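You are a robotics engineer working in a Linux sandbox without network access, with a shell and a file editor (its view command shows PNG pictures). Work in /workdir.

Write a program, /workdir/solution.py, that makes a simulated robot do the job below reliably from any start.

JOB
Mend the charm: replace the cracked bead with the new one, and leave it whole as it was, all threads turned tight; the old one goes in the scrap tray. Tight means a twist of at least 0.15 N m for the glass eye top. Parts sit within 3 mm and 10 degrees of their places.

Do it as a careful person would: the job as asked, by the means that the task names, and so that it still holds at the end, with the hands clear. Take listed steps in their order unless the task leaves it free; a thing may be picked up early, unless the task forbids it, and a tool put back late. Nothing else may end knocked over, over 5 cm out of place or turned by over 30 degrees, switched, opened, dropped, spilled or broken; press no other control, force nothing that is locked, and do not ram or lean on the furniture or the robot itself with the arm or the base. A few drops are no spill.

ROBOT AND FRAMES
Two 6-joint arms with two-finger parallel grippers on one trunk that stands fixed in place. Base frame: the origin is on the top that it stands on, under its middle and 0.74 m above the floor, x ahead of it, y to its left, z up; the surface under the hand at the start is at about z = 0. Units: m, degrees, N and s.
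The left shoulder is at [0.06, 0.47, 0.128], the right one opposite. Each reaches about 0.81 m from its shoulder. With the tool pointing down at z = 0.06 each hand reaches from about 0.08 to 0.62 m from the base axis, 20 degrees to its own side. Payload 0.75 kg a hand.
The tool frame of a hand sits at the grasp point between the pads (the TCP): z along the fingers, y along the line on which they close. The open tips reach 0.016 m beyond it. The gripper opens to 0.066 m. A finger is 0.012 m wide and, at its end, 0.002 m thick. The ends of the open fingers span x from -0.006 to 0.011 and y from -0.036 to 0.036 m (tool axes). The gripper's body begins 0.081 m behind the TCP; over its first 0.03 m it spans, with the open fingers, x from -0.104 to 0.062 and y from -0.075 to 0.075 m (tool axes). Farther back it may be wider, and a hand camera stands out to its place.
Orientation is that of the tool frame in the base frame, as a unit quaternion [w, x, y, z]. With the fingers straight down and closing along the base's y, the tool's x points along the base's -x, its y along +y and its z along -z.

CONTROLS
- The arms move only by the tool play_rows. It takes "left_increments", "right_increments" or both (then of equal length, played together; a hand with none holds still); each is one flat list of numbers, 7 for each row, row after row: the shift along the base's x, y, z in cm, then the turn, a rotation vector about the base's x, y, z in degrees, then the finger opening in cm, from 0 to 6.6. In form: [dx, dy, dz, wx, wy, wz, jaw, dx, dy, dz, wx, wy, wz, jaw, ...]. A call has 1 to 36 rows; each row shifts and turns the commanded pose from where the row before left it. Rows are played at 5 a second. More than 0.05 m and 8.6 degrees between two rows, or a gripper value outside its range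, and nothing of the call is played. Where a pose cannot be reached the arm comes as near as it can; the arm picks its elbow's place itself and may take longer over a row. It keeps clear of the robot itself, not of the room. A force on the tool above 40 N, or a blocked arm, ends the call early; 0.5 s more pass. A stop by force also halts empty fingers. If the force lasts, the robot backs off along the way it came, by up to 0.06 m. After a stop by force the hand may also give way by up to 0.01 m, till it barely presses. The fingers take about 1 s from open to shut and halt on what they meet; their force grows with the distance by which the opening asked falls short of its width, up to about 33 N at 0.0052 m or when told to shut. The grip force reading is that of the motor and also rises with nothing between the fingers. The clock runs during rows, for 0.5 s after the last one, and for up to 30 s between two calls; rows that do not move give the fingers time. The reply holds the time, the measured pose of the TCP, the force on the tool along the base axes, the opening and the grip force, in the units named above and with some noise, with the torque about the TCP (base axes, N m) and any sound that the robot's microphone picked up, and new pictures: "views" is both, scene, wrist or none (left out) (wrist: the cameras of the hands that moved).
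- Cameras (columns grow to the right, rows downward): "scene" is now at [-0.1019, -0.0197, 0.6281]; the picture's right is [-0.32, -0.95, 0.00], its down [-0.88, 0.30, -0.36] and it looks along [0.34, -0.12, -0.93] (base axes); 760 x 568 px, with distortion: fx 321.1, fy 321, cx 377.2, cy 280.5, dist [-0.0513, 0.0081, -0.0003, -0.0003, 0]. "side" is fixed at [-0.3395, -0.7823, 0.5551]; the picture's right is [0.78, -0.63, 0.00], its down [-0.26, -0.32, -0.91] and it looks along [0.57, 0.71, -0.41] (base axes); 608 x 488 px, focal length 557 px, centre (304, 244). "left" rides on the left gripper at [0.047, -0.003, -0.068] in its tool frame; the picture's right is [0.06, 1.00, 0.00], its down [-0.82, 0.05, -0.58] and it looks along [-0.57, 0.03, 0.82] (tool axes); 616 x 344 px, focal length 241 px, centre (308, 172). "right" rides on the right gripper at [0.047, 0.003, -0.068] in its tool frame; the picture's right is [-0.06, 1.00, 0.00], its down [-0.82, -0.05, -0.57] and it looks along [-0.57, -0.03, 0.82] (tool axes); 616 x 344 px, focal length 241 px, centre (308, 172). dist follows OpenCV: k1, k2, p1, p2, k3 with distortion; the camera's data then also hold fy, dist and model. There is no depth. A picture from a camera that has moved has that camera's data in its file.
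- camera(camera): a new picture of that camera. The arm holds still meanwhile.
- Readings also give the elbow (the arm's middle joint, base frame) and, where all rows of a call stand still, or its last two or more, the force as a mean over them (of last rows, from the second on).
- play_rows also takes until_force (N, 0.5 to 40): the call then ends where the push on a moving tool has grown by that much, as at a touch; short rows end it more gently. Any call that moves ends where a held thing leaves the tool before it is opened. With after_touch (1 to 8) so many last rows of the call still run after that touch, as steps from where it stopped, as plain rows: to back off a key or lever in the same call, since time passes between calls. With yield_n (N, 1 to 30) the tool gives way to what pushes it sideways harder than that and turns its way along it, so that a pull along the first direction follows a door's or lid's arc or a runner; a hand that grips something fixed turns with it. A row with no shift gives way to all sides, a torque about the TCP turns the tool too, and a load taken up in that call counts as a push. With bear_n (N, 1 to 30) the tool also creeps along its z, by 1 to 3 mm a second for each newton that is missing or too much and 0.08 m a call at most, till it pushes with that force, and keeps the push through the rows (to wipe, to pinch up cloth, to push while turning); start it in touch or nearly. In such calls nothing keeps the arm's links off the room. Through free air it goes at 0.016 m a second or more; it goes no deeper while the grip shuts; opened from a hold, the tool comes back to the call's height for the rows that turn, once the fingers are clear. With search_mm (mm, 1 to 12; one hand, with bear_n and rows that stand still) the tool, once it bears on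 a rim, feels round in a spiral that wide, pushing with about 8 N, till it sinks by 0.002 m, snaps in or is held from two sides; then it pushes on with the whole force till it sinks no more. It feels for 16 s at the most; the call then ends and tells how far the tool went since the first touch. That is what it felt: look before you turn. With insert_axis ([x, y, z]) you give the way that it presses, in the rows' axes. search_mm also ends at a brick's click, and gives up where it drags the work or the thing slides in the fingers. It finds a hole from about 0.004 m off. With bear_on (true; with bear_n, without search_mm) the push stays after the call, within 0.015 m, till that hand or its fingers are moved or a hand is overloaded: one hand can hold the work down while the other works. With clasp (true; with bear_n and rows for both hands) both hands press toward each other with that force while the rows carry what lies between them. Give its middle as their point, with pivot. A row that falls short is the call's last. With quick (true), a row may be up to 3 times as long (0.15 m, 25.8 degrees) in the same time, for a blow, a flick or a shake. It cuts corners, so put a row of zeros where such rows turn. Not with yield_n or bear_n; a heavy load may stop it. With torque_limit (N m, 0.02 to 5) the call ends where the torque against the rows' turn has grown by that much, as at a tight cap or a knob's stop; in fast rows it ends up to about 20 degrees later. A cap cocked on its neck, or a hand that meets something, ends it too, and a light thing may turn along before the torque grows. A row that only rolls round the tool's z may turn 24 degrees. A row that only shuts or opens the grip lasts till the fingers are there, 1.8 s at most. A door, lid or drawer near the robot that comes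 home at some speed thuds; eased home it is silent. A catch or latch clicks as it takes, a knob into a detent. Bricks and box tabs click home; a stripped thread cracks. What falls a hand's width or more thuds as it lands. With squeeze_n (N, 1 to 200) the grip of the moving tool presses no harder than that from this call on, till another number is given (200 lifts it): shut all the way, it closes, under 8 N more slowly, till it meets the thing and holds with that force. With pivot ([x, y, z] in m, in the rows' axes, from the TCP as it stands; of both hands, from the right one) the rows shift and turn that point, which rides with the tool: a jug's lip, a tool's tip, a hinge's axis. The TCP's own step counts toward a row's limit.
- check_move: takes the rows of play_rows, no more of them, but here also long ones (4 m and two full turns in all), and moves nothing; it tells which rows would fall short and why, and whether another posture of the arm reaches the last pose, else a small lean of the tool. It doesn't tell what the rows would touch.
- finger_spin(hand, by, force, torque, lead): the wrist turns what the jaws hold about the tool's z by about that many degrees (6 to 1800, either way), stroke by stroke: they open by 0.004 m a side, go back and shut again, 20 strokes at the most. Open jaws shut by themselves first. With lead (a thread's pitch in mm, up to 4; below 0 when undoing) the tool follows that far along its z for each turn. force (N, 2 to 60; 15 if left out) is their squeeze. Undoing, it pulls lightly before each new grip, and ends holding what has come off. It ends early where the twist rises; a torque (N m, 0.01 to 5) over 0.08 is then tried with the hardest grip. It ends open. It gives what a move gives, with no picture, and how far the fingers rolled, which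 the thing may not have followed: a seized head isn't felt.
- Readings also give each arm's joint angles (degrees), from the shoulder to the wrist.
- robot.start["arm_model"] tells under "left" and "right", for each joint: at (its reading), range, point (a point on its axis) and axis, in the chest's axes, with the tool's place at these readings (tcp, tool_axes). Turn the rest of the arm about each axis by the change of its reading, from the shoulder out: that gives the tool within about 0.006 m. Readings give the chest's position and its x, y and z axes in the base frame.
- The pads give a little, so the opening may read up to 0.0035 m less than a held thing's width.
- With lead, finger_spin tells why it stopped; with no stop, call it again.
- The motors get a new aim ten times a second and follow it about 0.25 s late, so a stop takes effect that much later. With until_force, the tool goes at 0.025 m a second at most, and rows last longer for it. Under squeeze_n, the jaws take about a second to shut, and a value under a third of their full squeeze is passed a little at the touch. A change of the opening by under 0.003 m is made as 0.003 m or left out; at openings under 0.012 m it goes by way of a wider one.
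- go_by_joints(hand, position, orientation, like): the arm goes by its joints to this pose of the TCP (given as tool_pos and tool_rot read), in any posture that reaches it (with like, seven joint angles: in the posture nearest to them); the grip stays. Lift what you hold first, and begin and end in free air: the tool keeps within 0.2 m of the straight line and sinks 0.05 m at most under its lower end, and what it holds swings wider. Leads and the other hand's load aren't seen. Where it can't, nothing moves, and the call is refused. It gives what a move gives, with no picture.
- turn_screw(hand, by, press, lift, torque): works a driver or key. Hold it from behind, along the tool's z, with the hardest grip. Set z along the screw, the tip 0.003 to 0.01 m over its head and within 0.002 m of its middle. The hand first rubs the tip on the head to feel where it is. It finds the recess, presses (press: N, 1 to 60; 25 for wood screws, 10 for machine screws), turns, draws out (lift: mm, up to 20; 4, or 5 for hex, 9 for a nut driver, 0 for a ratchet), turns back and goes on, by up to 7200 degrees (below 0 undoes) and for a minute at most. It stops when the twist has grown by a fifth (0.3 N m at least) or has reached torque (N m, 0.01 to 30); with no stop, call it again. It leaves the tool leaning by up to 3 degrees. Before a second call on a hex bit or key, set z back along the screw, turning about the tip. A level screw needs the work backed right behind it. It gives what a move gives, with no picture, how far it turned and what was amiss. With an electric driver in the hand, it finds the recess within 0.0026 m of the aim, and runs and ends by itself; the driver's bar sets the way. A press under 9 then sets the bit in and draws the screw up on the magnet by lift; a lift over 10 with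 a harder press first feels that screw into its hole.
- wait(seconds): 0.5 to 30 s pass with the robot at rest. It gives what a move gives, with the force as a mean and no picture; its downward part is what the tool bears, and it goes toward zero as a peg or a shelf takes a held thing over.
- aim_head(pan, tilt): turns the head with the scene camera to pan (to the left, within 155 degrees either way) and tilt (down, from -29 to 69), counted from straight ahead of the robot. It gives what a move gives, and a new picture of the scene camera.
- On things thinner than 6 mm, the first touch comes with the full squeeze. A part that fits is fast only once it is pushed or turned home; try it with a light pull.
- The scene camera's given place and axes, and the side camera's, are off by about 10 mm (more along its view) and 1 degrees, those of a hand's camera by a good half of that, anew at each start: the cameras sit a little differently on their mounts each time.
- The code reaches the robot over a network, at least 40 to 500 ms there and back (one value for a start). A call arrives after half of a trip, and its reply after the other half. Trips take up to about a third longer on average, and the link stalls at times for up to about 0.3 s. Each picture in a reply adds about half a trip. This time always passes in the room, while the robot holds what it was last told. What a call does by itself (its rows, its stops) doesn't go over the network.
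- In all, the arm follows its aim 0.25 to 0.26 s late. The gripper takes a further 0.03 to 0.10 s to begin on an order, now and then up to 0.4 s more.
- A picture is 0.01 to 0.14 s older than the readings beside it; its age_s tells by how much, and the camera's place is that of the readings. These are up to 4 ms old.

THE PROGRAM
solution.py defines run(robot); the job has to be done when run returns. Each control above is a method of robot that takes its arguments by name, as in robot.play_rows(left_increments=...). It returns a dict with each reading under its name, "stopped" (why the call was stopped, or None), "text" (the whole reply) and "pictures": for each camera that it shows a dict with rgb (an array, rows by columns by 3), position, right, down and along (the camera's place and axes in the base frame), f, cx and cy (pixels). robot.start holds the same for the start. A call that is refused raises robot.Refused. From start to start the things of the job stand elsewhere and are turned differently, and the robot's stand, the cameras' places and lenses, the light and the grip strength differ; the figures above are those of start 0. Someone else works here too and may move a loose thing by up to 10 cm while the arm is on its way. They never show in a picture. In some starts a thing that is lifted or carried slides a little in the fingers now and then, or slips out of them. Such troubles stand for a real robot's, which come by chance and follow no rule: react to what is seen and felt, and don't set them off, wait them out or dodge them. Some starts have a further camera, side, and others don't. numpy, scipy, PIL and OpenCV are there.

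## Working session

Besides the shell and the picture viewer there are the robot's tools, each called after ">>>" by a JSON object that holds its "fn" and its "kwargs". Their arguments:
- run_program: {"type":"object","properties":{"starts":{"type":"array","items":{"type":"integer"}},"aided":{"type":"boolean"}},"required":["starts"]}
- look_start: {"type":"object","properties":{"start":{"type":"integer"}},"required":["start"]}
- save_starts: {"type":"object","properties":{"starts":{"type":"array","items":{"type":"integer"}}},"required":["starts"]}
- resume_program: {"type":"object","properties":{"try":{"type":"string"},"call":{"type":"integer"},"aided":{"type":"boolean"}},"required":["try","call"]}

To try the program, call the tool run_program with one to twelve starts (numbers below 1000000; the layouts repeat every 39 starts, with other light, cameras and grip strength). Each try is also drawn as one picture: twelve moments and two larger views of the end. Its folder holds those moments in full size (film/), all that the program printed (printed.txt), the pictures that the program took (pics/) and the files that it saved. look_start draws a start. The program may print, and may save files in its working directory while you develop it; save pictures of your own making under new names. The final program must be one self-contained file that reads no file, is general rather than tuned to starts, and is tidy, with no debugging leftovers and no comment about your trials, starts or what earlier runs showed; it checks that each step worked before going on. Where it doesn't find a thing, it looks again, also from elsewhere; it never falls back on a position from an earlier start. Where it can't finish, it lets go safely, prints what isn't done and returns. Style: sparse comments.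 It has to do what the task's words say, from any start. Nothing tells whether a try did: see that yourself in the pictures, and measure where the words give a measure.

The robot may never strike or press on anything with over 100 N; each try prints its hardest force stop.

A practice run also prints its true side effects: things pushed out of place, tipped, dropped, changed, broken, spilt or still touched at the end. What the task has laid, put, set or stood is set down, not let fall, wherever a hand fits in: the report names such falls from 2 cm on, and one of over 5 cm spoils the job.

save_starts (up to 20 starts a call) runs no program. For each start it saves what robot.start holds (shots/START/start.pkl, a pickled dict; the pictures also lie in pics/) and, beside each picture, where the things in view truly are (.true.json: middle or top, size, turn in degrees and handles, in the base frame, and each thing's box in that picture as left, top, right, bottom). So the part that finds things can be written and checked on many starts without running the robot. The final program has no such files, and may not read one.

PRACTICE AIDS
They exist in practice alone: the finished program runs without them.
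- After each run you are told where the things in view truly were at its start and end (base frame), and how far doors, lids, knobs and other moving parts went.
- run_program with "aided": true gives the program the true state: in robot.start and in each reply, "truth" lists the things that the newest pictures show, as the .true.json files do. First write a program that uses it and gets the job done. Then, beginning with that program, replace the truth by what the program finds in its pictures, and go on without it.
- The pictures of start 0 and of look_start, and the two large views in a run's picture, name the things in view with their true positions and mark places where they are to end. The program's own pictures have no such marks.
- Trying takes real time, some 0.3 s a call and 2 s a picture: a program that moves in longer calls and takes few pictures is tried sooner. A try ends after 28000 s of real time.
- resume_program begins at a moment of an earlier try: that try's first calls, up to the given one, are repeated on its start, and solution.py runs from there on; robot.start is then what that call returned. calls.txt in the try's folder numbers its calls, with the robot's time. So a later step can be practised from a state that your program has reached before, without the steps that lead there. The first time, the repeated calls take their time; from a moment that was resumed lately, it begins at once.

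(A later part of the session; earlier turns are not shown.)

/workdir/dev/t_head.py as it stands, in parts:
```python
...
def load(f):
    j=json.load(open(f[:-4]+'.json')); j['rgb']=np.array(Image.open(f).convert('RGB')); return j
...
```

```bash
cd /workdir; sed -n 1,430p dev/p6_job.py
```

```text
# ---------------------------------------------------------------- the job

PITCH = 0.8 * MM
THREAD = 4.8 * MM
# How far past whole turns the top goes till it is tight.
WIND_UP = 35 * DEG
TWIST = 0.2
# With this push the foot does not turn along on the table.
PRESS = 22
TRAY_FLOOR = 0.004
ROD_REACH = 0.535
PANS = (0, 50, -50, 140, -140)
YAWS = np.arange(0, 360, 10) * DEG
LEANS = np.array([0, 10, -10, 20, -20, 30, -30, 38, -38, 44, -44, 49, -49]) * DEG
# Where the charm's middle is in the tool's frame (mm), the hand's roll and its least lean (degrees).
CALIBRATION = [((-90, 0, 180), 0, 10), ((-50, 35, 160), 20, 0), ((-20, 0, 158), -60, 0),
               ((-20, 0, 158), 60, 0), ((-50, 0, 152), 0, 0)]


def tilt(axis):
    return angle_between(axis, UP)


def yaw_of(vector):
    return np.arctan2(vector[1], vector[0])


def tip_depth(R, opening):
    """How far below the TCP the fingertips reach."""
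    corners = np.vstack([(FINGER[0] + [0, opening / 2, 0]) * [1, side, 1] for side in (1, -1)])
    return -(R[..., 2, :] @ corners.T).min(-1)


class Job:
    def __init__(self, robot):
        self.robot = robot
        self.arms = [Arm(robot, side) for side in ("left", "right")]
        self.room = Room(self.arms)
        self.parts = self.cracked, self.new, self.spacer, self.carnelian, self.top = make_parts()
        self.rod = [self.cracked, self.spacer, self.carnelian, self.top]
        self.mended = [self.new, self.spacer, self.carnelian, self.top]
        self.new.where = "table"
        self.charm = self.tray = self.leaflet = self.table = None
        self.head_error = np.zeros(3)
        self.calibrated, self.decoys, self.failed = [], [], []
        self.anchor = self.seated = self.facing = None
        self.tight = self.checked = False

    # ---- moving

    def update_room(self):
        if self.charm:
            topped = self.top in self.rod
            self.room.put("foot", post(self.charm.p, 0.045, 0.02))
            self.room.put("charm", post(self.charm.p, 0.023 if topped else 0.017, 0.2 if topped else ROD_TOP * MM))
        for part in self.parts:
            if part.where in ("table", "tray") and part.pose:
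                self.room.put(part.name, part.pose(part.points[::4]))
            else:
                self.room.remove(part.name)

    def go(self, arm, pose):
        self.update_room()
        for other in self.arms:
            if other is not arm:
                self.go_home(other)
        self.room.travel(arm, pose)

    def go_home(self, arm):
        if norm(arm.pose.p - arm.home.p) > 0.03:
            self.update_room()
            self.room.travel(arm, arm.home)

    def rate(self, arm, p, R, rise, skip=(), opening=None):
        """The cost of tool poses that are reached from this far above or behind; infinite where they can't be."""
        self.update_room()
        ways = [0, UP * rise / 2, UP * rise, -R[:, :, 2] * min(rise, 0.05)]
        q = np.array([arm.solve(p + way, R) for way in ways])
        cost = np.where(arm.slack(q).min(0) > 3 * DEG, 0.1 * np.abs(q[0, :, 5]), np.inf)
        able = np.isfinite(cost)
        if able.any():
            def gap(skip):
                return np.min([self.room.clearance(arm, posture[able], skip, opening, load=False) for posture in q], 0)

            low, room = gap((*skip, "table")), gap((*skip, "table", "board", "tray"))
            cost[able] += np.where((gap(skip) > -0.003) & (room > 0), 0, np.inf)
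            cost[able] += 60 * np.maximum(0.025 - room, 0) + 100 * np.maximum(0.004 - low, 0)
        return cost

    def viewpoint(self, arm, target, spot, roll=0, lean=0):
        """A free tool pose that has the target at this spot (mm) of the tool's frame, or None."""
        self.update_room()
        bearing = arm.bearing(target)
        for lean in [*range(lean, 51, 10), -15]:
            R = downward(bearing - roll * DEG, lean * DEG, bearing)
            pose = Pose(target - R @ spot * MM, R)
            q = arm.solve(pose.p, pose.R)
            if arm.slack(q) > 3 * DEG and self.room.clearance(arm, q)[0] > 0.015:
                return pose
        return None

    def nearest(self, place):
        return min(self.arms, key=lambda arm: arm.distance(place))

    # ---- looking

    def overview(self, pan=0):
        for arm in self.arms:
            self.go_home(arm)
        view = Overview(self.robot.aim_head(pan=pan, tilt=69)["pictures"]["scene"])
        view.pose = view.pose @ Pose(self.head_error)
        return view

    def views(self):
        """Pictures of the table from ever other places."""
        for pan in PANS:
            yield self.overview(pan)
        for arm in self.arms:
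            for ahead in (0.3, 0.15, -0.1):
                target = np.array([ahead, np.sign(arm.shoulder[1]) * 0.15, 0])
                pose = self.viewpoint(arm, target, (-60, 0, 320))
                if pose and not arm.held:
                    self.go(arm, pose)
                    yield arm.look()

    def survey(self):
        """Finds the charm, the tray and what stands in the way."""
        charm = tray = None
        for count, view in enumerate(self.views(), 1):
            if not self.leaflet:
                pose, score = view.leaflet()
                note("leaflet", pose.p, score)
                if score > 1.2:
                    self.leaflet = pose
                    self.room.put("leaflet", pose(LEAFLET))
            if self.leaflet:
                view.cover(self.leaflet(LEAFLET))
            if "board" not in self.room.solids:
                pose, score = view.slab("wood", BOARD)
                note("board", pose.p, score)
                if score > 0.2:
                    self.room.put("board", pose(BOARD))
            tray = tray or self.see_tray(view)
            if not charm:
                pose, score = view.charm(self.rod)
                note("charm", pose.p, score)
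                if score > 0.6:
                    charm = self.charm = pose
                    self.table = view
            if charm and tray and (self.leaflet or count >= len(PANS)):
                return
        raise Trouble("the tray is not to be seen" if charm else "the charm is not to be seen")

    def see_tray(self, view, near=None):
        pose, score = view.slab("red", TRAY, near)
        note("tray", pose.p / MM, yaw_of(pose.R[:, 0]) / DEG, score)
        if score > 0.5:
            self.tray = pose
            self.room.put("tray", pose(TRAY))
        return score > 0.5

    def calibrate_arm(self):
        """Calibrates the next arm, and with the first one the head's camera, on the charm."""
        arm = min((arm for arm in self.arms if arm not in self.calibrated), key=lambda arm: arm.distance(self.charm.p))
        shots = []
        for spot, roll, lean in CALIBRATION:
            pose = self.viewpoint(arm, self.charm.p + 0.09 * UP, spot, roll, lean)
            if pose:
                self.go(arm, pose)
                shots.append((arm.picture(), arm.read.copy(), arm.opening))
        place = calibrate(arm, shots, stack(self.rod), self.charm.p, 0.004 if self.calibrated else 0.02) if shots else None
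        if place is None:
            self.charm = None
            raise Trouble("the hand's camera does not find the charm")
        if not self.calibrated:
            self.head_error += (place - self.charm.p) @ self.table.pose.R
            self.charm, self.leaflet = Pose(place), None
            self.room.remove("board")
            self.survey()
            self.charm = Pose(place)
        self.calibrated.append(arm)

    def cover_others(self, view, part):
        if self.leaflet:
            view.cover(self.leaflet(LEAFLET))
        for _, points in stack(self.rod)[1:]:
            view.cover(self.charm(points))
        for other in self.parts:
            if other is not part and other.where in ("table", "tray") and other.pose:
                for _, points in other.pieces:
                    view.cover(other.pose(points * (1.5 if other.colour == part.colour else 1)))

    def sightings(self, view, part, height=0.014):
        places = [place for place in view.spots(part, height)
                  if -0.35 < place[0] < 0.55 and abs(place[1]) < 0.5 and norm(place[:2]) > 0.05
                  and all(norm(place - decoy) > 0.03 for decoy in self.decoys)]
        return places if part.last is None else sorted(places, key=lambda place: norm(place - part.last) // 0.15)

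    def find(self, part):
        """Looks for a part whose place is not known."""
        if part.last is not None and norm((part.last - self.charm.p)[:2]) < 0.05:
            view = self.look_at_charm()
            part.last = None
            if self.shows_on_rod(view, part):
                part.where = "rod"
                self.rod.append(part)
                return
        for view in self.views():
            self.cover_others(view, part)
            places = self.sightings(view, part)
            note("find", part.name, [place / MM for place in places])
            if places:
                part.pose = part.standing(places[0])
                return
        self.decoys.clear()
        raise Trouble(f"the {part.name} is not to be seen")

    def look_at_charm(self):
        arm = self.nearest(self.charm.p)
        pose = self.viewpoint(arm, self.charm.p + 0.09 * UP, (-80, 0, 175), 0, 10)
        if not pose:
            raise Trouble("there is no free view of the charm")
        self.go(arm, pose)
        return arm.look()

    def shows_on_rod(self, view, part):
        share = view.likeness(part.pieces[-1:], self.charm.shifted(part.seat * UP)).get(part.colour, 0)
        note("on rod?", part.name, share)
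        return share > (0.12 if part.flat else 0.3)

    def see(self, view, part):
        """Notes the pose of a loose part, if the hand's picture shows it."""
        def rated(poses, reach, loose=False):
            for guess in poses:
                upright = tilt(guess.axis) < 5 * DEG and not loose
                guess = Pose(guess.p, align(guess.axis, UP) @ guess.R) if upright and not part.round else guess
                lean = 1e-4 if part.round else 0.02 if upright else 0.25
                spread = (0.01, 0.01, 0.002 if upright and not part.round else 0.005, lean, lean, 0.25 if part.flat else 1e-4)
                pose, share = view.best_fit(part.details, [guess], reach, spread)
                evidence = view.evidence(part, pose)
                bottom = pose.p[2] - part.extent(pose.R, -UP)
                if evidence > 0.3 and share > 0.5 and -0.008 < bottom < 0.025:
                    odd = 0.15 * (not upright) + 0.15 * (norm(pose.p - part.pose.p) > 0.015) + 10 * max(-0.003 - bottom, 0)
                    yield share + 0.5 * evidence - odd * (not part.round), pose

        def best():
            return max(fits, key=lambda fit: fit[0])

        self.cover_others(view, part)
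        fits = [(0, None), *rated([part.pose], 0), *rated([part.pose], 25)]
        for place in self.sightings(view, part, max(part.below, 0.012))[:4] if best()[0] < 1.1 else []:
            fits += rated(part.resting(place)[0], 20)
        for place in self.sightings(view, part)[:3] if best()[0] < 1.1 else []:
            fits += rated(view.turns(place) if part.flat else part.resting(place)[1], 0 if part.flat else 20, True)
        score, pose = best()
        note("  see", part.name, len(fits), score, *([pose.p / MM, pose.axis, tilt(pose.axis) / DEG] if pose else []), tr(self.robot.last, part.name))
        if score > 0.8:
            part.pose = pose
        return score > 0.8

    def see_charm(self, view):
        pieces, upright = stack(self.rod), Pose(self.charm.p)
        for reach in (0, 12, 60):
            guess = view.shift_onto(pieces, upright, reach) if reach else upright
            pose, share = view.fit(pieces, Pose(np.r_[guess.p[:2], upright.p[2]]), (0.01, 0.01, 0.002, 0.01, 0.01, 1e-4))
            note("  charm", reach, pose.p / MM, pose.axis[:2] / DEG, share)
            if share > 0.6:
                if self.anchor is None or norm(pose.p - self.charm.p) > 0.015:
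                    self.anchor = pose.p
                self.charm = pose
                return
        self.charm = None
        raise Trouble("the charm is not where it was")

    def see_held(self, arm, view):
        """Notes how the part sits in the fingers, and hides it in the picture."""
        part, guess = arm.held, view.tool @ arm.hold
        lean = 0.05 if part.flat else 1e-4
        pose, share = view.best_fit(part.details, [guess], 0, (0.003, 0.003, 0.003, lean, lean, lean))
        if share < 0.8:
            lean = 1e-4 if part.round else 0.2
            angles = np.array([0, 7, -7, 15, -15, 30, -30] if part.flat else [0] if part.round else [0, 15, -15]) * DEG
            guesses = [Pose(guess.p, turn(view.tool.R[:, 1] * angle) @ guess.R) for angle in angles]
            slid, better = view.best_fit(part.details, guesses, 30, (0.005, 0.005, 0.005, lean, lean, lean))
            if better > share + 0.1:
                pose, share = slid, better
        bore = view.bore(pose.p) if part.round else None
        if bore is not None:
            pose = Pose(pose.p, align(pose.axis, bore * np.sign(bore @ pose.axis)) @ pose.R)
        elif part.round and tilt(-arm.hold.axis) < 15 * DEG:
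            arm.regrip = True
        if share > 0.45:
            arm.hold = view.tool.inverse() @ pose
        note("  held", part.name, arm.hold.p / MM, arm.hold.axis[:2] / DEG, share, arm.opening / MM)
        for _, points in part.pieces:
            view.cover((view.tool @ arm.hold)(points))

    # ---- gripping and setting down

    def grasps(self, part, pose):
        """Tool axes that grip a part, and how unhandy the part then sits in the fingers."""
        if part.flat:
            lines = pose.R @ np.vstack([heading(np.array([0, 25, -25, 45, -45]) * DEG)[:, [0, 2, 1]], [0, 1, 0]]).T
            lines = lines.T[np.abs(lines[2]) < 0.6]
        elif part.round or abs(pose.axis[2]) > 0.9:
            lines = heading(YAWS[YAWS < np.pi])
        else:
            lines = heading(yaw_of(pose.axis) + np.array([0, np.pi / 2]))
        lines = np.vstack([lines, -lines])
        down = unit(lines * lines[:, 2:] - UP)
        R = (np.stack([np.cross(lines, down), lines, down], -1)[:, None] @ turn_y(LEANS)).reshape(-1, 3, 3)
        skew = angle_between(-R[:, :, 2], pose.axis)
        across = np.abs(R[:, :, 1] @ pose.axis) + part.flat * np.abs(R[:, :, 1] @ pose.R[:, 1])
        if part is self.cracked:
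            return R, tilt(-R[:, :, 2])
        return R, 4 * (skew if part.flat else np.minimum(skew, np.pi - skew)) + 3 * across

    def gripping(self, part, pose, R):
        """Where the TCP is to grip a part, with the fingertips clear of what it rests on."""
        p = pose.p - R @ part.grip
        floor = pose.p[2] - part.extent(pose.R, -UP)
        return p + np.maximum(floor + 0.002 + tip_depth(R, part.gape) - p[..., 2], 0)[..., None] * UP

    def choose_grasp(self, arm, part, pose, rise, skip):
        R, cost = self.grasps(part, pose)
        p = self.gripping(part, pose, R)
        cost = cost + self.rate(arm, p, R, rise, skip, part.gape)
        for tried in self.failed:
            cost += 3 * (norm(p - tried.p) < 0.015) * (np.abs(R[:, :, 1] @ tried.R[:, 1]) > 0.93)
        best = cost.argmin()
        note("grasp", part.name, arm.side, cost[best], tilt(-R[best, :, 2]) / DEG)
        if not np.isfinite(cost[best]):
            raise Trouble(f"the {part.name} can't be gripped where it is")
        return R[best]

    def grip(self, arm, part, pose):
        arm.set_jaw(0.0)
        note("grip", part.name, arm.opening / MM, arm.force)
        line = arm.pose.R[:, 1]
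        if abs(arm.opening + 0.002 - part.extent(pose.R, line) - part.extent(pose.R, -line)) > 0.005:
            self.failed.append(arm.pose)
            raise Trouble(f"the fingers have missed the {part.name}")
        arm.take_hold(part, pose)
        arm.hold.p[1] = 0
        if arm.hold.axis[2] > 0 and not part.flat:
            arm.hold = arm.hold @ Pose([0, 0, 0], turn_y(np.pi))

    def placings(self, arm):
        """Tool axes for putting the held part down, upright or else askew, and their cost."""
        part, level = arm.held, downward(0.0)
        righting = turn_vector(align(level @ arm.hold.axis, UP))
        options = [(turn(righting) @ level, 0), (arm.taken, 6)]
        for rest in np.array([15, 30, 45, 60] if part.round else [] if part.flat else [15]) * DEG:
            options.append((turn(righting * max(1 - rest / max(norm(righting), 1e-6), 0)) @ level, 1 + 3 * rest))
        if part is self.cracked:
            options = [(downward(0.0, lean), abs(lean)) for lean in LEANS]
        return (np.vstack([turn_z(YAWS) @ R for R, _ in options]), np.repeat([cost for _, cost in options], len(YAWS)))

    def resting_at(self, arm, place, R):
        """Where the TCP is when the held part, or else a fingertip, touches down at a place."""
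        middle = R @ arm.hold.p
        depth = np.maximum(arm.held.extent(R @ arm.hold.R, -UP) - middle[..., 2], tip_depth(R, arm.opening))
        return place - middle * [1, 1, 0] + depth[..., None] * UP

    def choose_placing(self, arm, place, rise, skip=()):
        R, cost = self.placings(arm)
        p = self.resting_at(arm, place, R)
        cost = cost + self.rate(arm, p, R, rise, skip, arm.opening + 0.012)
        return Pose(p[cost.argmin()], R[cost.argmin()]), cost.min()

    def set_down(self, arm, height, where):
        """Lowers the held part till it rests, with the TCP at about this height, and lets go."""
        part = arm.held
        reached = arm.lower(height - 0.012, height + 0.004, 1.5 * MM, 4)
        note("set down", part.name, reached, (arm.pose.p[2] - height) / MM, arm.force)
        if arm.pose.p[2] > height + 0.007:
            self.failed.append(arm.pose)
            raise Trouble(f"something is in the way of the {part.name}")
        arm.bear(0)
        part.where, part.pose, arm.held = where, arm.pose @ arm.hold, None
        arm.set_jaw(arm.opening + (0.008 if where == "tray" else 0.018))

    def free_places(self, arm, taker):
        """Bare places on the table, the handiest first."""
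        self.update_room()
        places = grid(np.arange(-0.15, 0.4, 0.015), np.arange(-0.42, 0.43, 0.015))
        gap = self.room.gap(places + 0.01 * UP, ("table",))
        far = np.maximum(arm.distance(places), taker.distance(places))
        cost = (norm(places - self.charm.p) + 5 * np.maximum(0.07 - gap, 0) + 4 * np.maximum(far - 0.5, 0)
                + 2 * np.maximum(0.25 - arm.distance(places), 0) + 0.2 * ~self.table.bare(places, 0.04))
        if taker is arm:
            cost += 2 * np.maximum(0.12 - np.abs(places[:, 1]), 0)
        for tried in self.failed:
            cost += norm((places - tried.p)[:, :2]) < 0.05
        usable = (gap > 0.035) & (far < 0.6) & self.table.bare(places, 0.022)
        return places[usable][np.argsort(cost[usable])]

    def park(self, arm):
        """Stands the held part on the table, where the arm that needs it next can take it."""
        part, options = arm.held, []
        for rank, place in enumerate(self.free_places(arm, self.nearest(self.destination(part)))[:150:5]):
            goal, cost = self.choose_placing(arm, place, 0.05)
            options.append((cost + 0.02 * rank, goal, place))
            if cost < 0.4:
                break
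        cost, goal, place = min(options, key=lambda option: option[0], default=(np.inf, None, None))
        note("park", part.name, arm.side, goal and goal.p / MM, goal and tilt(-goal.axis) / DEG, cost)
        if not np.isfinite(cost):
            raise Trouble(f"there is no free place for the {part.name}")
        self.go(arm, goal.shifted(0.04 * UP))
        self.see_held(arm, arm.look())
        goal, cost = self.choose_placing(arm, place, 0.04)
        if not np.isfinite(cost):
            raise Trouble(f"the {part.name} has turned in the fingers")
        if norm(turn_vector(goal.R.T @ arm.pose.R)) > 2 * DEG:
            self.go(arm, goal.shifted(0.04 * UP))
        self.set_down(arm, goal.p[2], "table")
        part.pose.p[2] = part.extent(part.pose.R, -UP)
        arm.withdraw(-0.05 * arm.pose.axis)
        if not self.see(arm.look(), part):
            part.lose(place)

    def scrap(self, arm):
        """Lays the cracked bead in the tray."""
        self.go(arm, self.viewpoint(arm, self.tray.p, (-35, 0, 130)) or self.over_tray(arm).shifted(0.09 * UP))
        for _ in range(3):
            before, view = self.tray.p, arm.look()
            self.see_held(arm, view)
```

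```bash
cd /workdir; sed -n 431,840p dev/p6_job.py
```

```text
            if not self.see_tray(view, before):
                self.tray = None
                break
            goal = self.over_tray(arm)
            self.go(arm, goal.shifted(0.06 * UP))
            if norm(self.tray.p - before) < 0.015:
                self.set_down(arm, goal.p[2], "tray")
                arm.withdraw(0.07 * UP)
                self.see_scrap(arm.look())
                return
        raise Trouble("the tray is not where it was")

    def see_scrap(self, view):
        if not (self.see(view, self.cracked) and self.in_tray(self.cracked.pose.p)):
            self.cracked.lose(self.tray.p)
            raise Trouble("the cracked bead is not to be seen in the tray")

    def over_tray(self, arm):
        goal, cost = self.choose_placing(arm, self.tray.p + TRAY_FLOOR * UP, 0.07, ("tray",))
        if not np.isfinite(cost):
            raise Trouble("the tray is out of reach")
        return goal

    def in_tray(self, place):
        return np.all(np.abs(self.tray.inverse()(place)[:2]) < TRAY.max(0)[:2] - 0.005)

    def find_bore(self, arm, bead):
        """Looks at a bead from several sides till its bore shows."""
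        for roll, lean in [(0, 0), (90, 0), (-90, 0), (165, 0), (0, 30), (45, 10), (-45, 10), (135, 0), (-135, 0)]:
            pose = self.viewpoint(arm, bead.pose.p, (-5, 0, 70), roll, lean)
            if pose:
                self.go(arm, pose)
                view = arm.look()
                if not self.see(view, bead):
                    return False
                bore = view.bore(bead.pose.p)
                note("bore", roll, lean, None if bore is None else (bore, tilt(bore) / DEG))
                if bore is not None:
                    bead.pose = Pose(bead.pose.p, align(UP, bore) if tilt(bore) > 18 * DEG else None)
                    return True
        bead.pose = Pose(bead.pose.p, turn_z(arm.bearing(bead.pose.p)) @ turn([90 * DEG, 0, 0]))
        return True

    def inspect(self, arm, part):
        """Looks at a loose part from above."""
        guess = part.pose.p
        for height, roll in ((120, 0), (200, 0), (150, 90), (150, -90)):
            pose = self.viewpoint(arm, guess, (-10, 0, height), roll)
            if pose:
                self.go(arm, pose)
                if self.see(arm.look(), part):
                    return
        self.decoys.append(guess)
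        part.pose = None
        raise Trouble(f"the {part.name} is not where it was")

    def destination(self, part):
        return self.tray.p if part is self.cracked else self.charm.p

    def arm_for(self, part, place):
        """The arm that is to take a part: one that can also deliver it, if there is one."""
        def stretch(arm):
            return max(arm.distance(place) - (part.where == "table") * 0.03, arm.distance(self.destination(part)))

        arm = min(self.arms, key=stretch)
        return arm if stretch(arm) < ROD_REACH and arm.distance(place) < 0.565 else self.nearest(place)

    def pick(self, part):
        """Takes a part from the table."""
        arm = self.arm_for(part, part.pose.p)
        if arm.jaw != part.gape:
            arm.set_jaw(part.gape)
        self.inspect(arm, part)
        if part is self.cracked and self.in_tray(part.pose.p):
            part.where = "tray"
            return
        if part is self.new and not self.find_bore(arm, part):
            raise Trouble(f"the {part.name} is not where it was")
        skip = (part.name, "tray") if self.in_tray(part.pose.p) else (part.name,)
        R, cracks = self.choose_grasp(arm, part, part.pose, 0.05, skip), []

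        def goal():
            before, view = part.pose, arm.look()
            if not self.see(view, part) or norm(part.pose.p - before.p) > 0.008:
                raise Trouble(f"the {part.name} has moved")
            if part.round:
                part.pose = Pose(part.pose.p, before.R)
                cracks.append(view.cracks(part.pose.p))
            return Pose(self.gripping(part, part.pose, R), R)

        self.go(arm, Pose(self.gripping(part, part.pose, R) - 0.05 * R[:, 2], R))
        grasp = goal()
        if not arm.slide(grasp, 5 * MM, until_force=20):
            self.failed.append(grasp)
            raise Trouble(f"something is in the way at the {part.name}")
        arm.settle(goal(), 0.8 * MM, 2)
        if part.round:
            self.tell_beads(part, cracks)
        self.grip(arm, part, part.pose)
        arm.withdraw(0.05 * UP)
        self.see_held(arm, arm.look())

    def tell_beads(self, bead, cracks):
        """Makes sure that a teal bead is the one it is taken for."""
        other = self.new if bead is self.cracked else self.cracked
        note("cracks", bead.name, np.array(cracks) * 100)
        if other.where != "rod" and (max(cracks) < 0.007 if bead is self.cracked else min(cracks) > 0.02):
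            other.where, other.pose = "table", bead.pose
            bead.lose(None)
            raise Trouble(f"this is the {other.name}")

    # ---- the rod

    def take_off(self, part):
        """Draws the uppermost bead off the rod."""
        arm = self.arm_for(part, self.charm.p)
        arm.set_jaw(part.gape)
        rise = ROD_TOP * MM + 0.035 - part.seat - part.grip[2]
        R = self.choose_grasp(arm, part, Pose(self.charm(part.seat * UP)), rise, ("charm",))

        def goal():
            return Pose(self.charm(part.seat * UP) - R @ part.grip, R)

        self.approach(arm, lambda: goal().shifted(rise * UP))
        if not arm.slide(goal(), 5 * MM, until_force=20):
            raise Trouble(f"something is in the way at the {part.name}")
        self.see_charm(arm.look())
        arm.settle(goal(), 0.8 * MM, 2)
        self.grip(arm, part, Pose(self.charm(part.seat * UP)))
        self.rod.remove(part)
        self.draw_off(arm)

    def draw_off(self, arm):
        part = arm.held
        arm.slide(arm.pose.shifted((ROD_TOP * MM + 0.02 + part.below - part.seat) * UP), 4 * MM)
        view = arm.look()
        self.see_held(arm, view)
        self.see_charm(view)

    def approach(self, arm, goal):
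        """Goes to a pose above the charm, which may have been moved meanwhile."""
        for _ in range(4):
            before = self.charm.p
            self.go(arm, goal())
            view = arm.look()
            if arm.held:
                self.see_held(arm, view)
            self.see_charm(view)
            if norm(self.charm.p - before) < 0.008:
                return
        raise Trouble("the charm keeps moving")

    def over_rod(self, arm, seat):
        """Tool axes that hold the part upright on the rod; the top so that it ends up facing as it did."""
        part, level = arm.held, downward(0.0)
        R = align(level @ arm.hold.axis, UP) @ level
        R = turn_z(self.facing + WIND_UP - yaw_of(R @ arm.hold.R[:, 0]) + YAWS) @ R
        rise = ROD_TOP * MM + part.below + 0.025 - seat
        cost = self.rate(arm, self.charm(seat * UP) - R @ arm.hold.p, R, rise, ("charm",), arm.opening + 0.012)
        if not np.isfinite(cost.min()):
            arm.regrip = True
            raise Trouble("the rod is out of reach")
        return R[np.argmin(cost + 8 * part.flat * np.abs(np.sin(YAWS)))]

    def thread(self, arm):
        """Sets the held part on the rod."""
        part = arm.held
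        over = ROD_TOP * MM + part.below
        seat = part.seat + (THREAD if part.flat else 0)
        axes = self.over_rod(arm, seat)

        def goal(height):
            R = align(axes @ arm.hold.axis, UP) @ axes
            return Pose(self.charm(ROD_TOP * MM * UP) + (height - ROD_TOP * MM) * UP - R @ arm.hold.p, R)

        self.approach(arm, lambda: goal(over + 0.025))
        for aside in [0 * UP, *(2 * MM * axes[:, k] * side for k in (0, 1) for side in (1, -1))]:
            for attempt in range(6):
                if arm.regrip or tilt(-arm.hold.axis) > 20 * DEG:
                    raise Trouble(f"the {part.name} has turned in the fingers")
                view = arm.arrive(goal(over + 0.006).shifted(aside))
                self.see_held(arm, view)
                self.see_charm(view)
                miss = goal(over + 0.006).p + aside - arm.pose.p
                note("  miss", miss / MM, rel(arm.reply, part.name))
                if norm(miss[:2]) < (0.6 + 0.1 * attempt) * MM:
                    break
            arm.lower(goal(max(over - 0.01, seat - 0.003)).p[2], goal(over + 0.002).p[2])
            note("lowered", (arm.pose.p - goal(over).p) / MM, arm.force)
            if arm.pose.p[2] < goal(over - (0.0025 if part.flat else 0.006)).p[2]:
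                break
            arm.slide(arm.pose.shifted(0.01 * UP))
        else:
            arm.regrip = True
            raise Trouble(f"the {part.name} does not go on the rod")
        if part.flat:
            arm.held, part.where, part.pose = None, "rod", arm.pose @ arm.hold
            self.rod.append(part)
            note("placed", yaw_of(part.pose.R[:, 0]) / DEG, self.facing / DEG, arm.q[5] / DEG, rel(arm.reply, part.name))
            self.turn_top(arm, max(98 * DEG, min(arm.q[5] + 60 * DEG, 165 * DEG)), 10)
            return
        self.set_down(arm, goal(seat).p[2], "rod")
        self.rod.append(part)
        arm.slide(arm.pose.shifted((ROD_TOP * MM + 0.035 - part.seat - part.grip[2]) * UP), 6 * MM)
        view = arm.look()
        self.see_charm(view)
        note(rel(arm.reply, part.name))
        if not self.shows_on_rod(view, part):
            self.lose_from_rod(part)

    def lose_from_rod(self, part):
        self.rod.remove(part)
        part.lose(self.charm.p)
        self.tight = False
        raise Trouble(f"the {part.name} is not to be seen on the rod")

    # ---- the top

    def see_top(self, view):
        """Notes the poses of the charm and its top, and gives the top's height over its seat."""
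        self.see_charm(view)
        top, spread = self.top, (0.002, 0.002, 0.002, 0.01, 0.01, 0.2)
        rise = (top.pose.p - self.charm.p)[2] - top.seat if top.pose else 0

        def turned(yaw):
            return self.charm @ Pose((top.seat + np.clip(rise, 0, THREAD)) * UP, turn_z(yaw))

        def blueness(yaw):
            return np.sum(view.colours["blue"][view.regions(top.details, turned(yaw))[0]["blue"]] - 0.15)

        yaw = max(np.arange(0, 180, 6) * DEG, key=blueness)
        yaws = [yaw, yaw - 10 * DEG, yaw + 10 * DEG] + ([yaw_of(top.pose.R[:, 0])] if top.pose else [])
        top.pose, share = view.best_fit(top.details, [turned(yaw) for yaw in yaws], 0, spread)
        rise = (top.pose.p - self.charm.p)[2] - top.seat
        note("  top", rise / MM, yaw_of(top.pose.R[:, 0]) / DEG, share)
        if share < 0.4:
            self.lose_from_rod(top)
        return rise

    def top_grasp(self, arm, roll):
        """The tool pose that grips the top by its rim, with the wrist rolled about so far."""
        bearing = arm.bearing(self.charm.p)
        now = bearing - yaw_of(self.top.pose.R[:, 1]) if self.top.pose else roll
        R = downward(bearing - (now - roll + np.pi / 2) % np.pi + np.pi / 2 - roll)
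        place = self.top.pose.p if self.top.pose else self.charm(self.top.seat * UP)
        return Pose(place - R @ self.top.grip, R)

    def reach_top(self, arm, roll):
        arm.set_jaw(self.top.gape)
        self.top.pose = None
        self.approach(arm, lambda: self.top_grasp(arm, 0).shifted(0.05 * UP))
        self.see_top(arm.look())
        self.go(arm, self.top_grasp(arm, roll).shifted(0.05 * UP))
        self.see_top(arm.look())
        if not arm.slide(self.top_grasp(arm, roll), 5 * MM, until_force=20):
            raise Trouble("something is in the way at the top")

    def grip_top(self, arm, roll):
        """Closes the fingers on the top's rim; gives its height over its seat."""
        rise = self.see_top(arm.look())
        back = (self.anchor - self.charm.p) * [1, 1, 0]
        arm.settle(self.top_grasp(arm, roll).shifted(unit(back) * min(0.1 * norm(back), 1 * MM)), 0.8 * MM, 2)
        arm.set_jaw(0.0)
        if abs(arm.opening + 0.002 - self.top.width) > 0.004:
            raise Trouble("the fingers have missed the top")
        if self.seated is None:
            self.seated, self.facing = rise, yaw_of(self.top.pose.R[:, 0])
        return rise - self.seated

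    def turn_top(self, arm, roll, press, **options):
        """Turns the gripped top while pressing on it; True where the twist ended the turn."""
        arm.bear(press)
        before = arm.pose
        f = arm.force
        twisted = not arm.roll_to(roll, **options) and "torque" in arm.stopped
        note("  turned", twisted, arm.q[5] / DEG, f, arm.force, arm.torque * 100, rel(arm.reply, self.top.name))
        self.top.pose = Pose(self.top.pose.p, arm.pose.R @ before.R.T @ self.top.pose.R)
        arm.bear(0)
        return twisted

    def unscrew(self):
        arm, rises = self.nearest(self.charm.p), []
        self.reach_top(arm, 82 * DEG)
        for stroke in range(24):
            rises.append(self.grip_top(arm, 82 * DEG))
            stuck = stroke < 1 or (stroke > 2 and rises[-1] - rises[-4] < PITCH / 2 and rises[-1] < THREAD / 2)
            self.turn_top(arm, -98 * DEG, PRESS if stuck else 10)
            undone = rises[0] + (stroke + 1) * PITCH / 2
            if undone > THREAD + PITCH / 4 and rises[-1] > THREAD - 2 * PITCH:
                if self.top_is_free(arm):
                    return
                rises[0] -= PITCH / 2
            arm.set_jaw(0.056)
            arm.roll_to(82 * DEG)
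        raise Trouble("the top does not come off")

    def top_is_free(self, arm):
        """Lifts the top a little and sees whether the charm stays down."""
        top, start, charm = self.top, arm.pose, self.charm
        arm.take_hold(top, top.pose)
        self.rod.remove(top)
        arm.slide(start.shifted(0.012 * UP), 3 * MM)
        view = arm.look()
        self.see_held(arm, view)
        fits = [view.fit(stack(self.rod), charm.shifted(lift * UP), (0.01, 0.01, 0.002, 0.02, 0.02, 1e-4)) for lift in (0, 0.009)]
        lift = max(fits, key=lambda fit: fit[1])[0].p[2] - charm.p[2]
        note("lift", lift / MM, [fit[1] for fit in fits], arm.force, rel(arm.reply, top.name))
        if lift < 0.004:
            arm.slide(start.shifted(0.03 * UP), 5 * MM)
            return True
        arm.held, top.where = None, "rod"
        self.rod.append(top)
        arm.slide(start, 2 * MM)
        return False

    def tighten(self):
        arm = next((arm for arm in self.arms if arm.jaw == 0), self.nearest(self.charm.p))
        if arm.jaw == 0:
            arm.set_jaw(0.056)
            arm.roll_to(-82 * DEG)
        else:
            self.reach_top(arm, -82 * DEG)
        stops = 0
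        for stroke in range(20):
            near = self.grip_top(arm, -82 * DEG) < 2 * PITCH
            twisted = self.turn_top(arm, 98 * DEG, PRESS, step=(6 if near else 20) * DEG, torque_limit=TWIST)
            arm.set_jaw(0.056)
            stops += twisted
            if twisted and self.see_top(arm.look()) - self.seated < stops * PITCH:
                self.tight = True
                arm.withdraw(0.06 * UP)
                return
            if stops > 1:
                break
            arm.roll_to(-82 * DEG)
        print("The top does not run down its thread; it is set on anew.")
        arm.withdraw(0.06 * UP)
        self.unscrew()

    # ---- the order of work

    def can_thread(self, arm):
        return (self.cracked.where == "tray" and arm.held is self.mended[len(self.rod)]
                and tilt(-arm.hold.axis) < 15 * DEG and not arm.regrip
                and (arm.distance(self.charm.p) < ROD_REACH or arm is self.nearest(self.charm.p)))

    def advance(self):
        """Does the next step, whatever state things are in."""
        arm = next((arm for arm in self.arms if arm.held), None)
        lost = next((part for part in self.parts if part.where == "table" and not part.pose), None)
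        if not self.charm or not self.tray:
            self.survey()
        elif len(self.calibrated) < 2:
            self.calibrate_arm()
        elif arm and arm.held is self.cracked and (arm.distance(self.tray.p) < 0.56 or arm is self.nearest(self.tray.p)):
            self.scrap(arm)
        elif arm:
            self.thread(arm) if self.can_thread(arm) else self.park(arm)
        elif lost:
            self.find(lost)
        elif self.rod != self.mended[:len(self.rod)]:
            self.unscrew() if self.rod[-1] is self.top else self.take_off(self.rod[-1])
        elif self.cracked.where != "tray":
            self.pick(self.cracked)
        elif self.rod != self.mended:
            self.pick(self.mended[len(self.rod)])
        elif not self.tight:
            self.tighten()
        else:
            self.check()

    def check(self):
        """Looks whether all is in its place, and takes the hands away."""
        view = self.look_at_charm()
        self.see_charm(view)
        shown = [self.shows_on_rod(view, part) for part in self.rod]
        if not shown[-1]:
            self.lose_from_rod(self.top)
        arm = self.nearest(self.tray.p)
        pose = self.viewpoint(arm, self.tray.p, (-10, 0, 150))
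        if pose:
            self.go(arm, pose)
            view = arm.look()
            self.see_tray(view, self.tray.p)
            self.see_scrap(view)
        for arm in self.arms:
            self.go_home(arm)
        self.checked = True

    def back_off(self):
        """Gets both hands straight up into free air."""
        for arm in self.arms:
            if not arm.held and arm.jaw == 0:
                arm.set_jaw(arm.gape)
            pose = arm.pose
            if pose.p[2] < 0.22:
                at_rod = self.room.gap(pose.p, [name for name in self.room.solids if name != "charm"]) < 0.03
                clear = 0.22 if self.top in self.rod or arm.held is self.top else 0.195
                arm.withdraw(max(clear - pose.p[2], 0) * UP if at_rod else -0.05 * pose.axis)
            arm.get_in_step()

    def start(self):
        for arm in self.arms:
            arm.get_in_step()
            arm.sweep(arm.solve(np.r_[arm.pose.p[:2], arm.home.p[2]], arm.pose.R))
            arm.sweep(arm.solve(arm.home.p, arm.home.R))
```

```bash
cd /workdir; grep -n -E "turned|lift|TROUBLE|==|placed" runs/022_start10/log.txt | cut -c1-220 | head -70
```

```text
1:== call 6 clock 10.60 [('new ', 'table')]
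6:== call 8 clock 12.90 [('new ', 'table')]
13:== call 20 clock 41.70 [('new ', 'table')]
16:== call 30 clock 63.30 [('new ', 'table')]
19:== call 32 clock 70.30 [('new ', 'table')]
27:  turned False -97.46 [-0.2 -2.9 26.6] [ 0.2 -3.4 26.7] [ 7.  7. -2.] TRUE rel [  0.    0.  167.5] tilt 0.0 yaw 108 | foot z 0.5 tilt 0.0 yaw -77
30:  turned False -97.28 [ 0.4 -4.3 15. ] [-0.2  3.5 17.3] [-1. -4. -6.] TRUE rel [  0.    0.  167.5] tilt 0.0 yaw -72 | foot z 0.5 tilt 0.0 yaw -77
33:  turned False -97.42 [-1.   2.4 14. ] [-0.3  0.2 16.8] [22. -2. -4.] TRUE rel [  0.    0.  168.5] tilt 0.0 yaw 108 | foot z 0.5 tilt 0.0 yaw -77
36:  turned False -97.33 [-1.2  3.  14.7] [-1.1  4.6 15.8] [-23. -16.  -3.] TRUE rel [  0.    0.  168.5] tilt 0.0 yaw -72 | foot z 0.5 tilt 0.0 yaw -77
39:  turned False -97.37 [ 0.5 -0.5 13.1] [-0.4  0.2 12.8] [-53. -16.  -1.] TRUE rel [  0.    0.  168.5] tilt 0.0 yaw 108 | foot z 0.5 tilt 0.0 yaw -76
42:  turned False -97.49 [ 0.6 -4.8 14. ] [-1.1  3.1 15.8] [-29. -12.  -5.] TRUE rel [  0.    0.  169.5] tilt 0.0 yaw -72 | foot z 0.5 tilt 0.0 yaw -76
45:  turned False -97.63 [ 0.1 -0.5 15.7] [-0.6  2.9 15.5] [ 4. -6. -2.] TRUE rel [  0.    0.  169.5] tilt 0.0 yaw 108 | foot z 0.5 tilt 0.0 yaw -76
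48:  turned False -97.55 [ 0.8 -1.6 14.9] [-0.1 -1.1 14.9] [-2. -7. -2.] TRUE rel [  0.    0.  170.5] tilt 0.0 yaw -72 | foot z 0.5 tilt 0.0 yaw -76
51:  turned False -97.16 [ 0.1  1.2 13. ] [ 0.3  1.  17.4] [-16.   1.   1.] TRUE rel [  0.   -1.  170.5] tilt 0.0 yaw 108 | foot z 0.5 tilt 0.0 yaw -76
54:  turned False -97.71 [ 0.9 -5.5 17.7] [ 0.4  0.4 14.9] [-45. -11.  -3.] TRUE rel [  0.    0.  170.5] tilt 0.0 yaw -72 | foot z 0.5 tilt 0.0 yaw -76
57:  turned False -97.50 [-0.4 -0.7 17.1] [-0.9  0.  17.2] [10.  4. -2.] TRUE rel [  0.    0.  171.5] tilt 0.0 yaw 108 | foot z 0.5 tilt 0.0 yaw -75
60:  turned False -97.35 [ 0.1 -0.6 14.5] [ 0.9  1.4 15.3] [-15. -13.  -2.] TRUE rel [  0.   -1.  171.5] tilt 0.0 yaw -72 | foot z 0.5 tilt 0.0 yaw -75
63:  turned False -97.23 [ 0.5 -5.9 17.3] [-0.2 -0.6 16.5] [-29.  -5. -11.] TRUE rel [  0.   -1.  171.5] tilt 0.0 yaw 109 | foot z 0.5 tilt 0.0 yaw -75
65:lift 1.31 [np.float64(0.8757062146892656), np.float64(0.903954802259887)] [-2.1  4.6 -2.4] TRUE rel [ -1.    0.  183.5] tilt 1.0 yaw 109 | foot z 0.5 tilt 0.0 yaw -75
68:TROUBLE the glass eye top has slipped out of the fingers at call 149
69:== call 151 clock 241.60 [('new ', 'table'), ('glas', 'table')]
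71:== call 153 clock 246.40 [('new ', 'table')]
79:  turned False -94.98 [-2.5  4.  24. ] [ 1.  -0.2 15.9] [-13.   4. -41.] TRUE rel [  0.    0.  171.5] tilt 0.0 yaw -89 | foot z 0.5 tilt 0.0 yaw 85
81:lift 1.06 [np.float64(0.9179487179487179), np.float64(0.9222797927461139)] [-0.1  4.3  0.3] TRUE rel [  3.   -3.  183.5] tilt 0.0 yaw -86 | foot z 0.5 tilt 0.0 yaw 88
82:== call 170 clock 271.30 [('new ', 'table'), ('glas', 'hand')]
87:== call 181 clock 288.10 [('new ', 'table'), ('glas', 'table')]
94:== call 191 clock 303.50 [('new ', 'table'), ('carn', 'hand'), ('glas', 'table')]
99:== call 202 clock 319.00 [('new ', 'table'), ('carn', 'table'), ('glas', 'table')]
106:== call 212 clock 335.70 [('new ', 'table'), ('whit', 'hand'), ('carn', 'table'), ('glas', 'table')]
111:== call 221 clock 349.40 [('new ', 'table'), ('whit', 'table'), ('carn', 'table'), ('glas', 'table')]
118:== call 232 clock 370.50 [('crac', 'hand'), ('new ', 'table'), ('whit', 'table'), ('carn', 'table'), ('glas', 'table')]
123:== call 244 clock 388.60 [('crac', 'tray'), ('new ', 'table'), ('whit', 'table'), ('carn', 'table'), ('glas', 'table')]
133:== call 259 clock 414.60 [('crac', 'tray'), ('new ', 'hand'), ('whit', 'table'), ('carn', 'table'), ('glas', 'table')]
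153:== call 287 clock 449.70 [('crac', 'tray'), ('whit', 'table'), ('carn', 'table'), ('glas', 'table')]
160:== call 301 clock 474.60 [('crac', 'tray'), ('whit', 'hand'), ('carn', 'table'), ('glas', 'table')]
188:== call 333 clock 511.30 [('crac', 'tray'), ('carn', 'table'), ('glas', 'table')]
195:== call 345 clock 528.20 [('crac', 'tray'), ('carn', 'hand'), ('glas', 'table')]
211:== call 370 clock 555.60 [('crac', 'tray'), ('glas', 'table')]
218:== call 383 clock 573.90 [('crac', 'tray'), ('glas', 'hand')]
234:placed 139.19 104.25 57.49 TRUE rel [  0.    0.  171.5] tilt 0.0 yaw 139 | foot z 0.5 tilt 0.0 yaw 88
235:  turned False 116.61 [ 0.7 -2.1 14.4] [-0.2 -0.7 10.5] [60.  3.  0.] TRUE rel [  0.    0.  171.5] tilt 0.0 yaw 80 | foot z 0.5 tilt 0.0 yaw 88
236:== call 402 clock 596.30 [('crac', 'tray')]
239:  turned False 97.25 [-0.8  1.5 23.1] [-1.8  1.1 24.8] [-24.  -1.   1.] TRUE rel [  0.    0.  171.5] tilt 0.0 yaw -87 | foot z 0.5 tilt 0.0 yaw 88
242:  turned False 97.36 [ 0.8 -1.3 28.2] [ 1.3 -0.8 23.7] [ 4. 13.  4.] TRUE rel [  0.    0.  170.5] tilt 0.0 yaw 93 | foot z 0.5 tilt 0.0 yaw 88
245:  turned False 97.53 [-0.4 -3.5 32.8] [ 0.  -2.6 24. ] [ 6. 12.  1.] TRUE rel [  0.    0.  170.5] tilt 0.0 yaw -87 | foot z 0.5 tilt 0.0 yaw 88
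248:  turned False 97.49 [-0.2  3.8 23.3] [ 0.8  0.3 23.3] [9. 3. 5.] TRUE rel [  0.    0.  169.5] tilt 0.0 yaw 93 | foot z 0.5 tilt 0.0 yaw 88
251:  turned False 97.59 [ 1.5 -3.1 32.3] [-0.4  1.5 23.9] [-13.   9.  -1.] TRUE rel [  0.    0.  169.5] tilt 0.0 yaw -87 | foot z 0.5 tilt 0.0 yaw 88
254:  turned False 97.82 [ 0.6 -7.  28.6] [ 0.3 -4.3 24.3] [16.  1.  7.] TRUE rel [  0.    1.  169.5] tilt 0.0 yaw 93 | foot z 0.5 tilt 0.0 yaw 88
257:  turned False 97.44 [ 0.5 -2.5 29.3] [ 1.7 -4.5 24. ] [ 8. 11.  0.] TRUE rel [  0.    0.  168.5] tilt 0.0 yaw -86 | foot z 0.5 tilt 0.0 yaw 88
260:  turned False 97.53 [-0.3  2.5 24.1] [ 0.2 -1.  24.2] [ 4. 11.  2.] TRUE rel [  0.    0.  168.5] tilt 0.0 yaw 93 | foot z 0.5 tilt 0.0 yaw 87
263:  turned False 97.46 [-0.3  3.  29.6] [-0.8  4.5 23.3] [16. 11.  4.] TRUE rel [  0.   -1.  167.5] tilt 0.0 yaw -87 | foot z 0.5 tilt 0.0 yaw 86
266:  turned False 97.77 [-0.6  4.9 25.5] [-1.5  4.  24.3] [5. 8. 5.] TRUE rel [  0.    0.  167.5] tilt 0.0 yaw 93 | foot z 0.5 tilt 0.0 yaw 86
269:  turned False 97.78 [-0.7 -2.2 29.5] [-0.4  2.4 24. ] [-9.  8.  4.] TRUE rel [  0.    0.  167.5] tilt 0.0 yaw -87 | foot z 0.5 tilt 0.0 yaw 86
274:  turned True 79.94 [ 0.7 -0.5 24. ] [-0.6  2.4 -0.2] [-31. -12.  -9.] TRUE rel [  0.    0.  166.5] tilt 0.0 yaw 111 | foot z 0.5 tilt 0.0 yaw 87
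277:== call 513 clock 772.60 [('crac', 'tray')]
```

```bash
cd /workdir; cat dev/st.py; cat dev/t_common.py; cat dev/conf.json; ls runs | tail -15; df -h /workdir | tail -1
```

```text
import sys,pickle,types; sys.path.insert(0,'/workdir')
import solution as S
from solution import *
class U(pickle.Unpickler):
    def find_class(self,m,n):
        return getattr(S,n) if m in('<run_path>','__main__') else super().find_class(m,n)
def state(f): return U(open(f,'rb')).load()
S.note=print
from looks import *
import re,functools
@functools.lru_cache(None)
def offset(run,side=None):
    log=open(f'/workdir/runs/{run}/log.txt').read()
    m=re.search(r'  charm \d+ \[\s*(\S+)\s+(\S+)\s+(\S+)\s*\]',log)
    L=[L for L in looks(run) if truthof(L,'charm foot')][0]
    return np.r_[np.array([float(m.group(1)),float(m.group(2))])*MM-truthof(L,'charm foot')['centre'][:2],0.001]
def truthof(L,n):
    t=L['truth'] or []; t=t['things'] if isinstance(t,dict) else t
    f=[x for x in t if x['name']==n and 'centre' in x]
    return f[0] if f else None
{"troubles": 10}
019_start6
020_start6
021_start17
022_start10
022_start15
022_start2
022_start20
022_start21
022_start22
022_start24
022_start25
022_start29
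022_start31
022_start32
022_start4
/dev/vda        252G   27G   55G  33% /
```

```bash
cd /workdir; for r in runs/022_start* runs/021* runs/020* runs/019* ; do echo -n "$r: "; grep -E "turned" $r/log.txt | head -2 | sed -E 's/.*turned (False|True) //; s/TRUE rel//; s/tilt 0.0//g' | tr '\n' '|' | cut -c1-230; echo; grep -m1 "charm foot" $r/*.txt | head -1 | cut -c1-10 >/dev/null; done; python3 - <<'E'
import json,glob
for s in (2,22,20,25,10,29,15,21,24,32,31):
    for f in glob.glob(f'/workdir/shots/{s}/pics/*scene*.true.json'):
        t=json.load(open(f)); t=t['things'] if isinstance(t,dict) else t
        print(s,[(x['name'],x.get('yaw')) for x in t if x['name'] in('charm foot','glass eye top')])
E
```

```text
runs/022_start10: -97.46 [-0.2 -2.9 26.6] [ 0.2 -3.4 26.7] [ 7.  7. -2.]  [  0.    0.  167.5]  yaw 108 | foot z 0.5  yaw -77|-97.28 [ 0.4 -4.3 15. ] [-0.2  3.5 17.3] [-1. -4. -6.]  [  0.    0.  167.5]  yaw -72 | foot z 0.5  yaw -77|

runs/022_start15: -97.69 [ 1.9 -3.6 25.1] [ 2.9 -4.1 26.9] [ 8.  3. -3.]  [  0.    0.  167.5]  yaw 127 | foot z 0.5  yaw -87|-97.36 [ 0.8 -3.4 11.5] [ 0.4 -3.1 15.5] [31.  7. -3.]  [ -1.    0.  167.5]  yaw -53 | foot z 0.5  yaw -87|

runs/022_start2: -97.55 [ 0.  -0.9 23.4] [ 0.2 -4.3 18.2] [-1. -4.  1.]  [  0.    0.  167.5]  yaw 114 | foot z 0.5  yaw -68|-97.21 [ 0.   1.5 10.6] [ 0.4 -2.6 16.9] [29. -6. -1.]  [  0.    0.  167.5]  yaw -66 | foot z 0.5  yaw -68|

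runs/022_start20: -97.36 [ 0.5  0.5 25.2] [-0.4 -0.5 18.2] [ 0. -3. -3.]  [  0.    0.  167.5]  yaw 86 | foot z 0.5  yaw -29|-97.22 [-0.4 -3.  12.6] [-0.5 -2.5 16.5] [-15.  11.  -2.]  [  0.    0.  167.5]  yaw -95 | foot z 0.5  yaw -27|

runs/022_start21: -97.48 [ 1.2 -6.4 27.9] [ 0.5 -5.8 34.6] [-18.  -6.  -6.]  [  0.    0.  168.5]  yaw 105 | foot z -0.5  yaw -94|-97.16 [ 0.  -1.1 15.8] [-1.4 -0.8 19.1] [-11.  -5.  -5.]  [  0.    0.  167.5]  yaw -75 | foot z 0.5  yaw -94|

runs/022_start22: -97.65 [ 0.4  0.  24.3] [-0.2  2.6 31.4] [ 1. -8. -6.]  [  0.    0.  167.5]  yaw 112 | foot z 0.5  yaw -48|-97.50 [ 2.  -2.8 14.7] [ 0.2  1.3 13.4] [-64. -20.  -2.]  [  0.    0.  167.5]  yaw -67 | foot z 0.5  yaw -47|

runs/022_start24: -97.34 [ 1.9  2.1 27.7] [ 0.2  2.3 31.4] [-5. 12. -1.]  [  0.    0.  167.5]  yaw 63 | foot z 0.5  yaw -86|-97.00 [-0.6 -1.  12.4] [-2.6 -2.8 18.2] [-7. 20. -4.]  [  0.    0.  167.5]  yaw -117 | foot z 0.5  yaw -86|

runs/022_start25: -97.48 [ 1.4  6.9 26.4] [-0.2  2.4 22.1] [14. -1.  1.]  [  0.    0.  167.5]  yaw 87 | foot z 0.5  yaw -126|-97.60 [ 0.2 -2.3 15.7] [-0.6 -2.9 14.8] [-25.  16.  -6.]  [  0.    0.  167.5]  yaw -93 | foot z 0.5  yaw -126|

runs/022_start29: -97.23 [ 2.8 -6.5 26.2] [ 2.3 -4.9 25.2] [21. -1. -3.]  [  0.    1.  167.5]  yaw 119 | foot z 0.5  yaw -66|-97.34 [-1.   0.3 11.4] [ 0.6 -1.1 14.1] [33.  5.  2.]  [  0.    1.  167.5]  yaw -61 | foot z 0.5  yaw -66|

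runs/022_start31: -97.72 [ 1.   3.4 21.6] [ 0.5  4.2 14.9] [-10.   5.  -2.]  [  0.    0.  167.5]  yaw -92 | foot z 0.5  yaw 130|-97.13 [-0.9 -3.1 12.7] [ 0.8  0.6 13.9] [-12.  14.  -4.]  [  0.    0.  167.5]  yaw 88 | foot z 0.5  yaw 130|

runs/022_start32: -97.41 [-1.1  2.  28.7] [ 0.8 -1.  28.6] [-2. 10. -5.]  [  0.    0.  167.5]  yaw 123 | foot z 0.5  yaw -45|-97.48 [-0.2  0.8 11.6] [-0.7  1.6 18.5] [20.  2. -3.]  [  0.    0.  167.5]  yaw -57 | foot z 0.5  yaw -45|

runs/022_start4: 
runs/021_start17: 
runs/020_start6: 
runs/019_start6: 
2 [('charm foot', -68.0), ('glass eye top', -68.0)]
22 [('charm foot', -48.0), ('glass eye top', -48.0)]
20 [('charm foot', -29.0), ('glass eye top', -29.0)]
25 [('charm foot', -126.0), ('glass eye top', -126.0)]
10 [('charm foot', -77.0), ('glass eye top', -77.0)]
29 [('charm foot', -66.0), ('glass eye top', -66.0)]
15 [('charm foot', -87.0), ('glass eye top', -87.0)]
21 [('charm foot', -95.0), ('glass eye top', -95.0)]
24 [('charm foot', -86.0), ('glass eye top', -86.0)]
32 [('charm foot', -45.0), ('glass eye top', -45.0)]
31 [('charm foot', 129.0), ('glass eye top', 129.0)]grep: runs/019_start6/log.txt: No such file or directory
```

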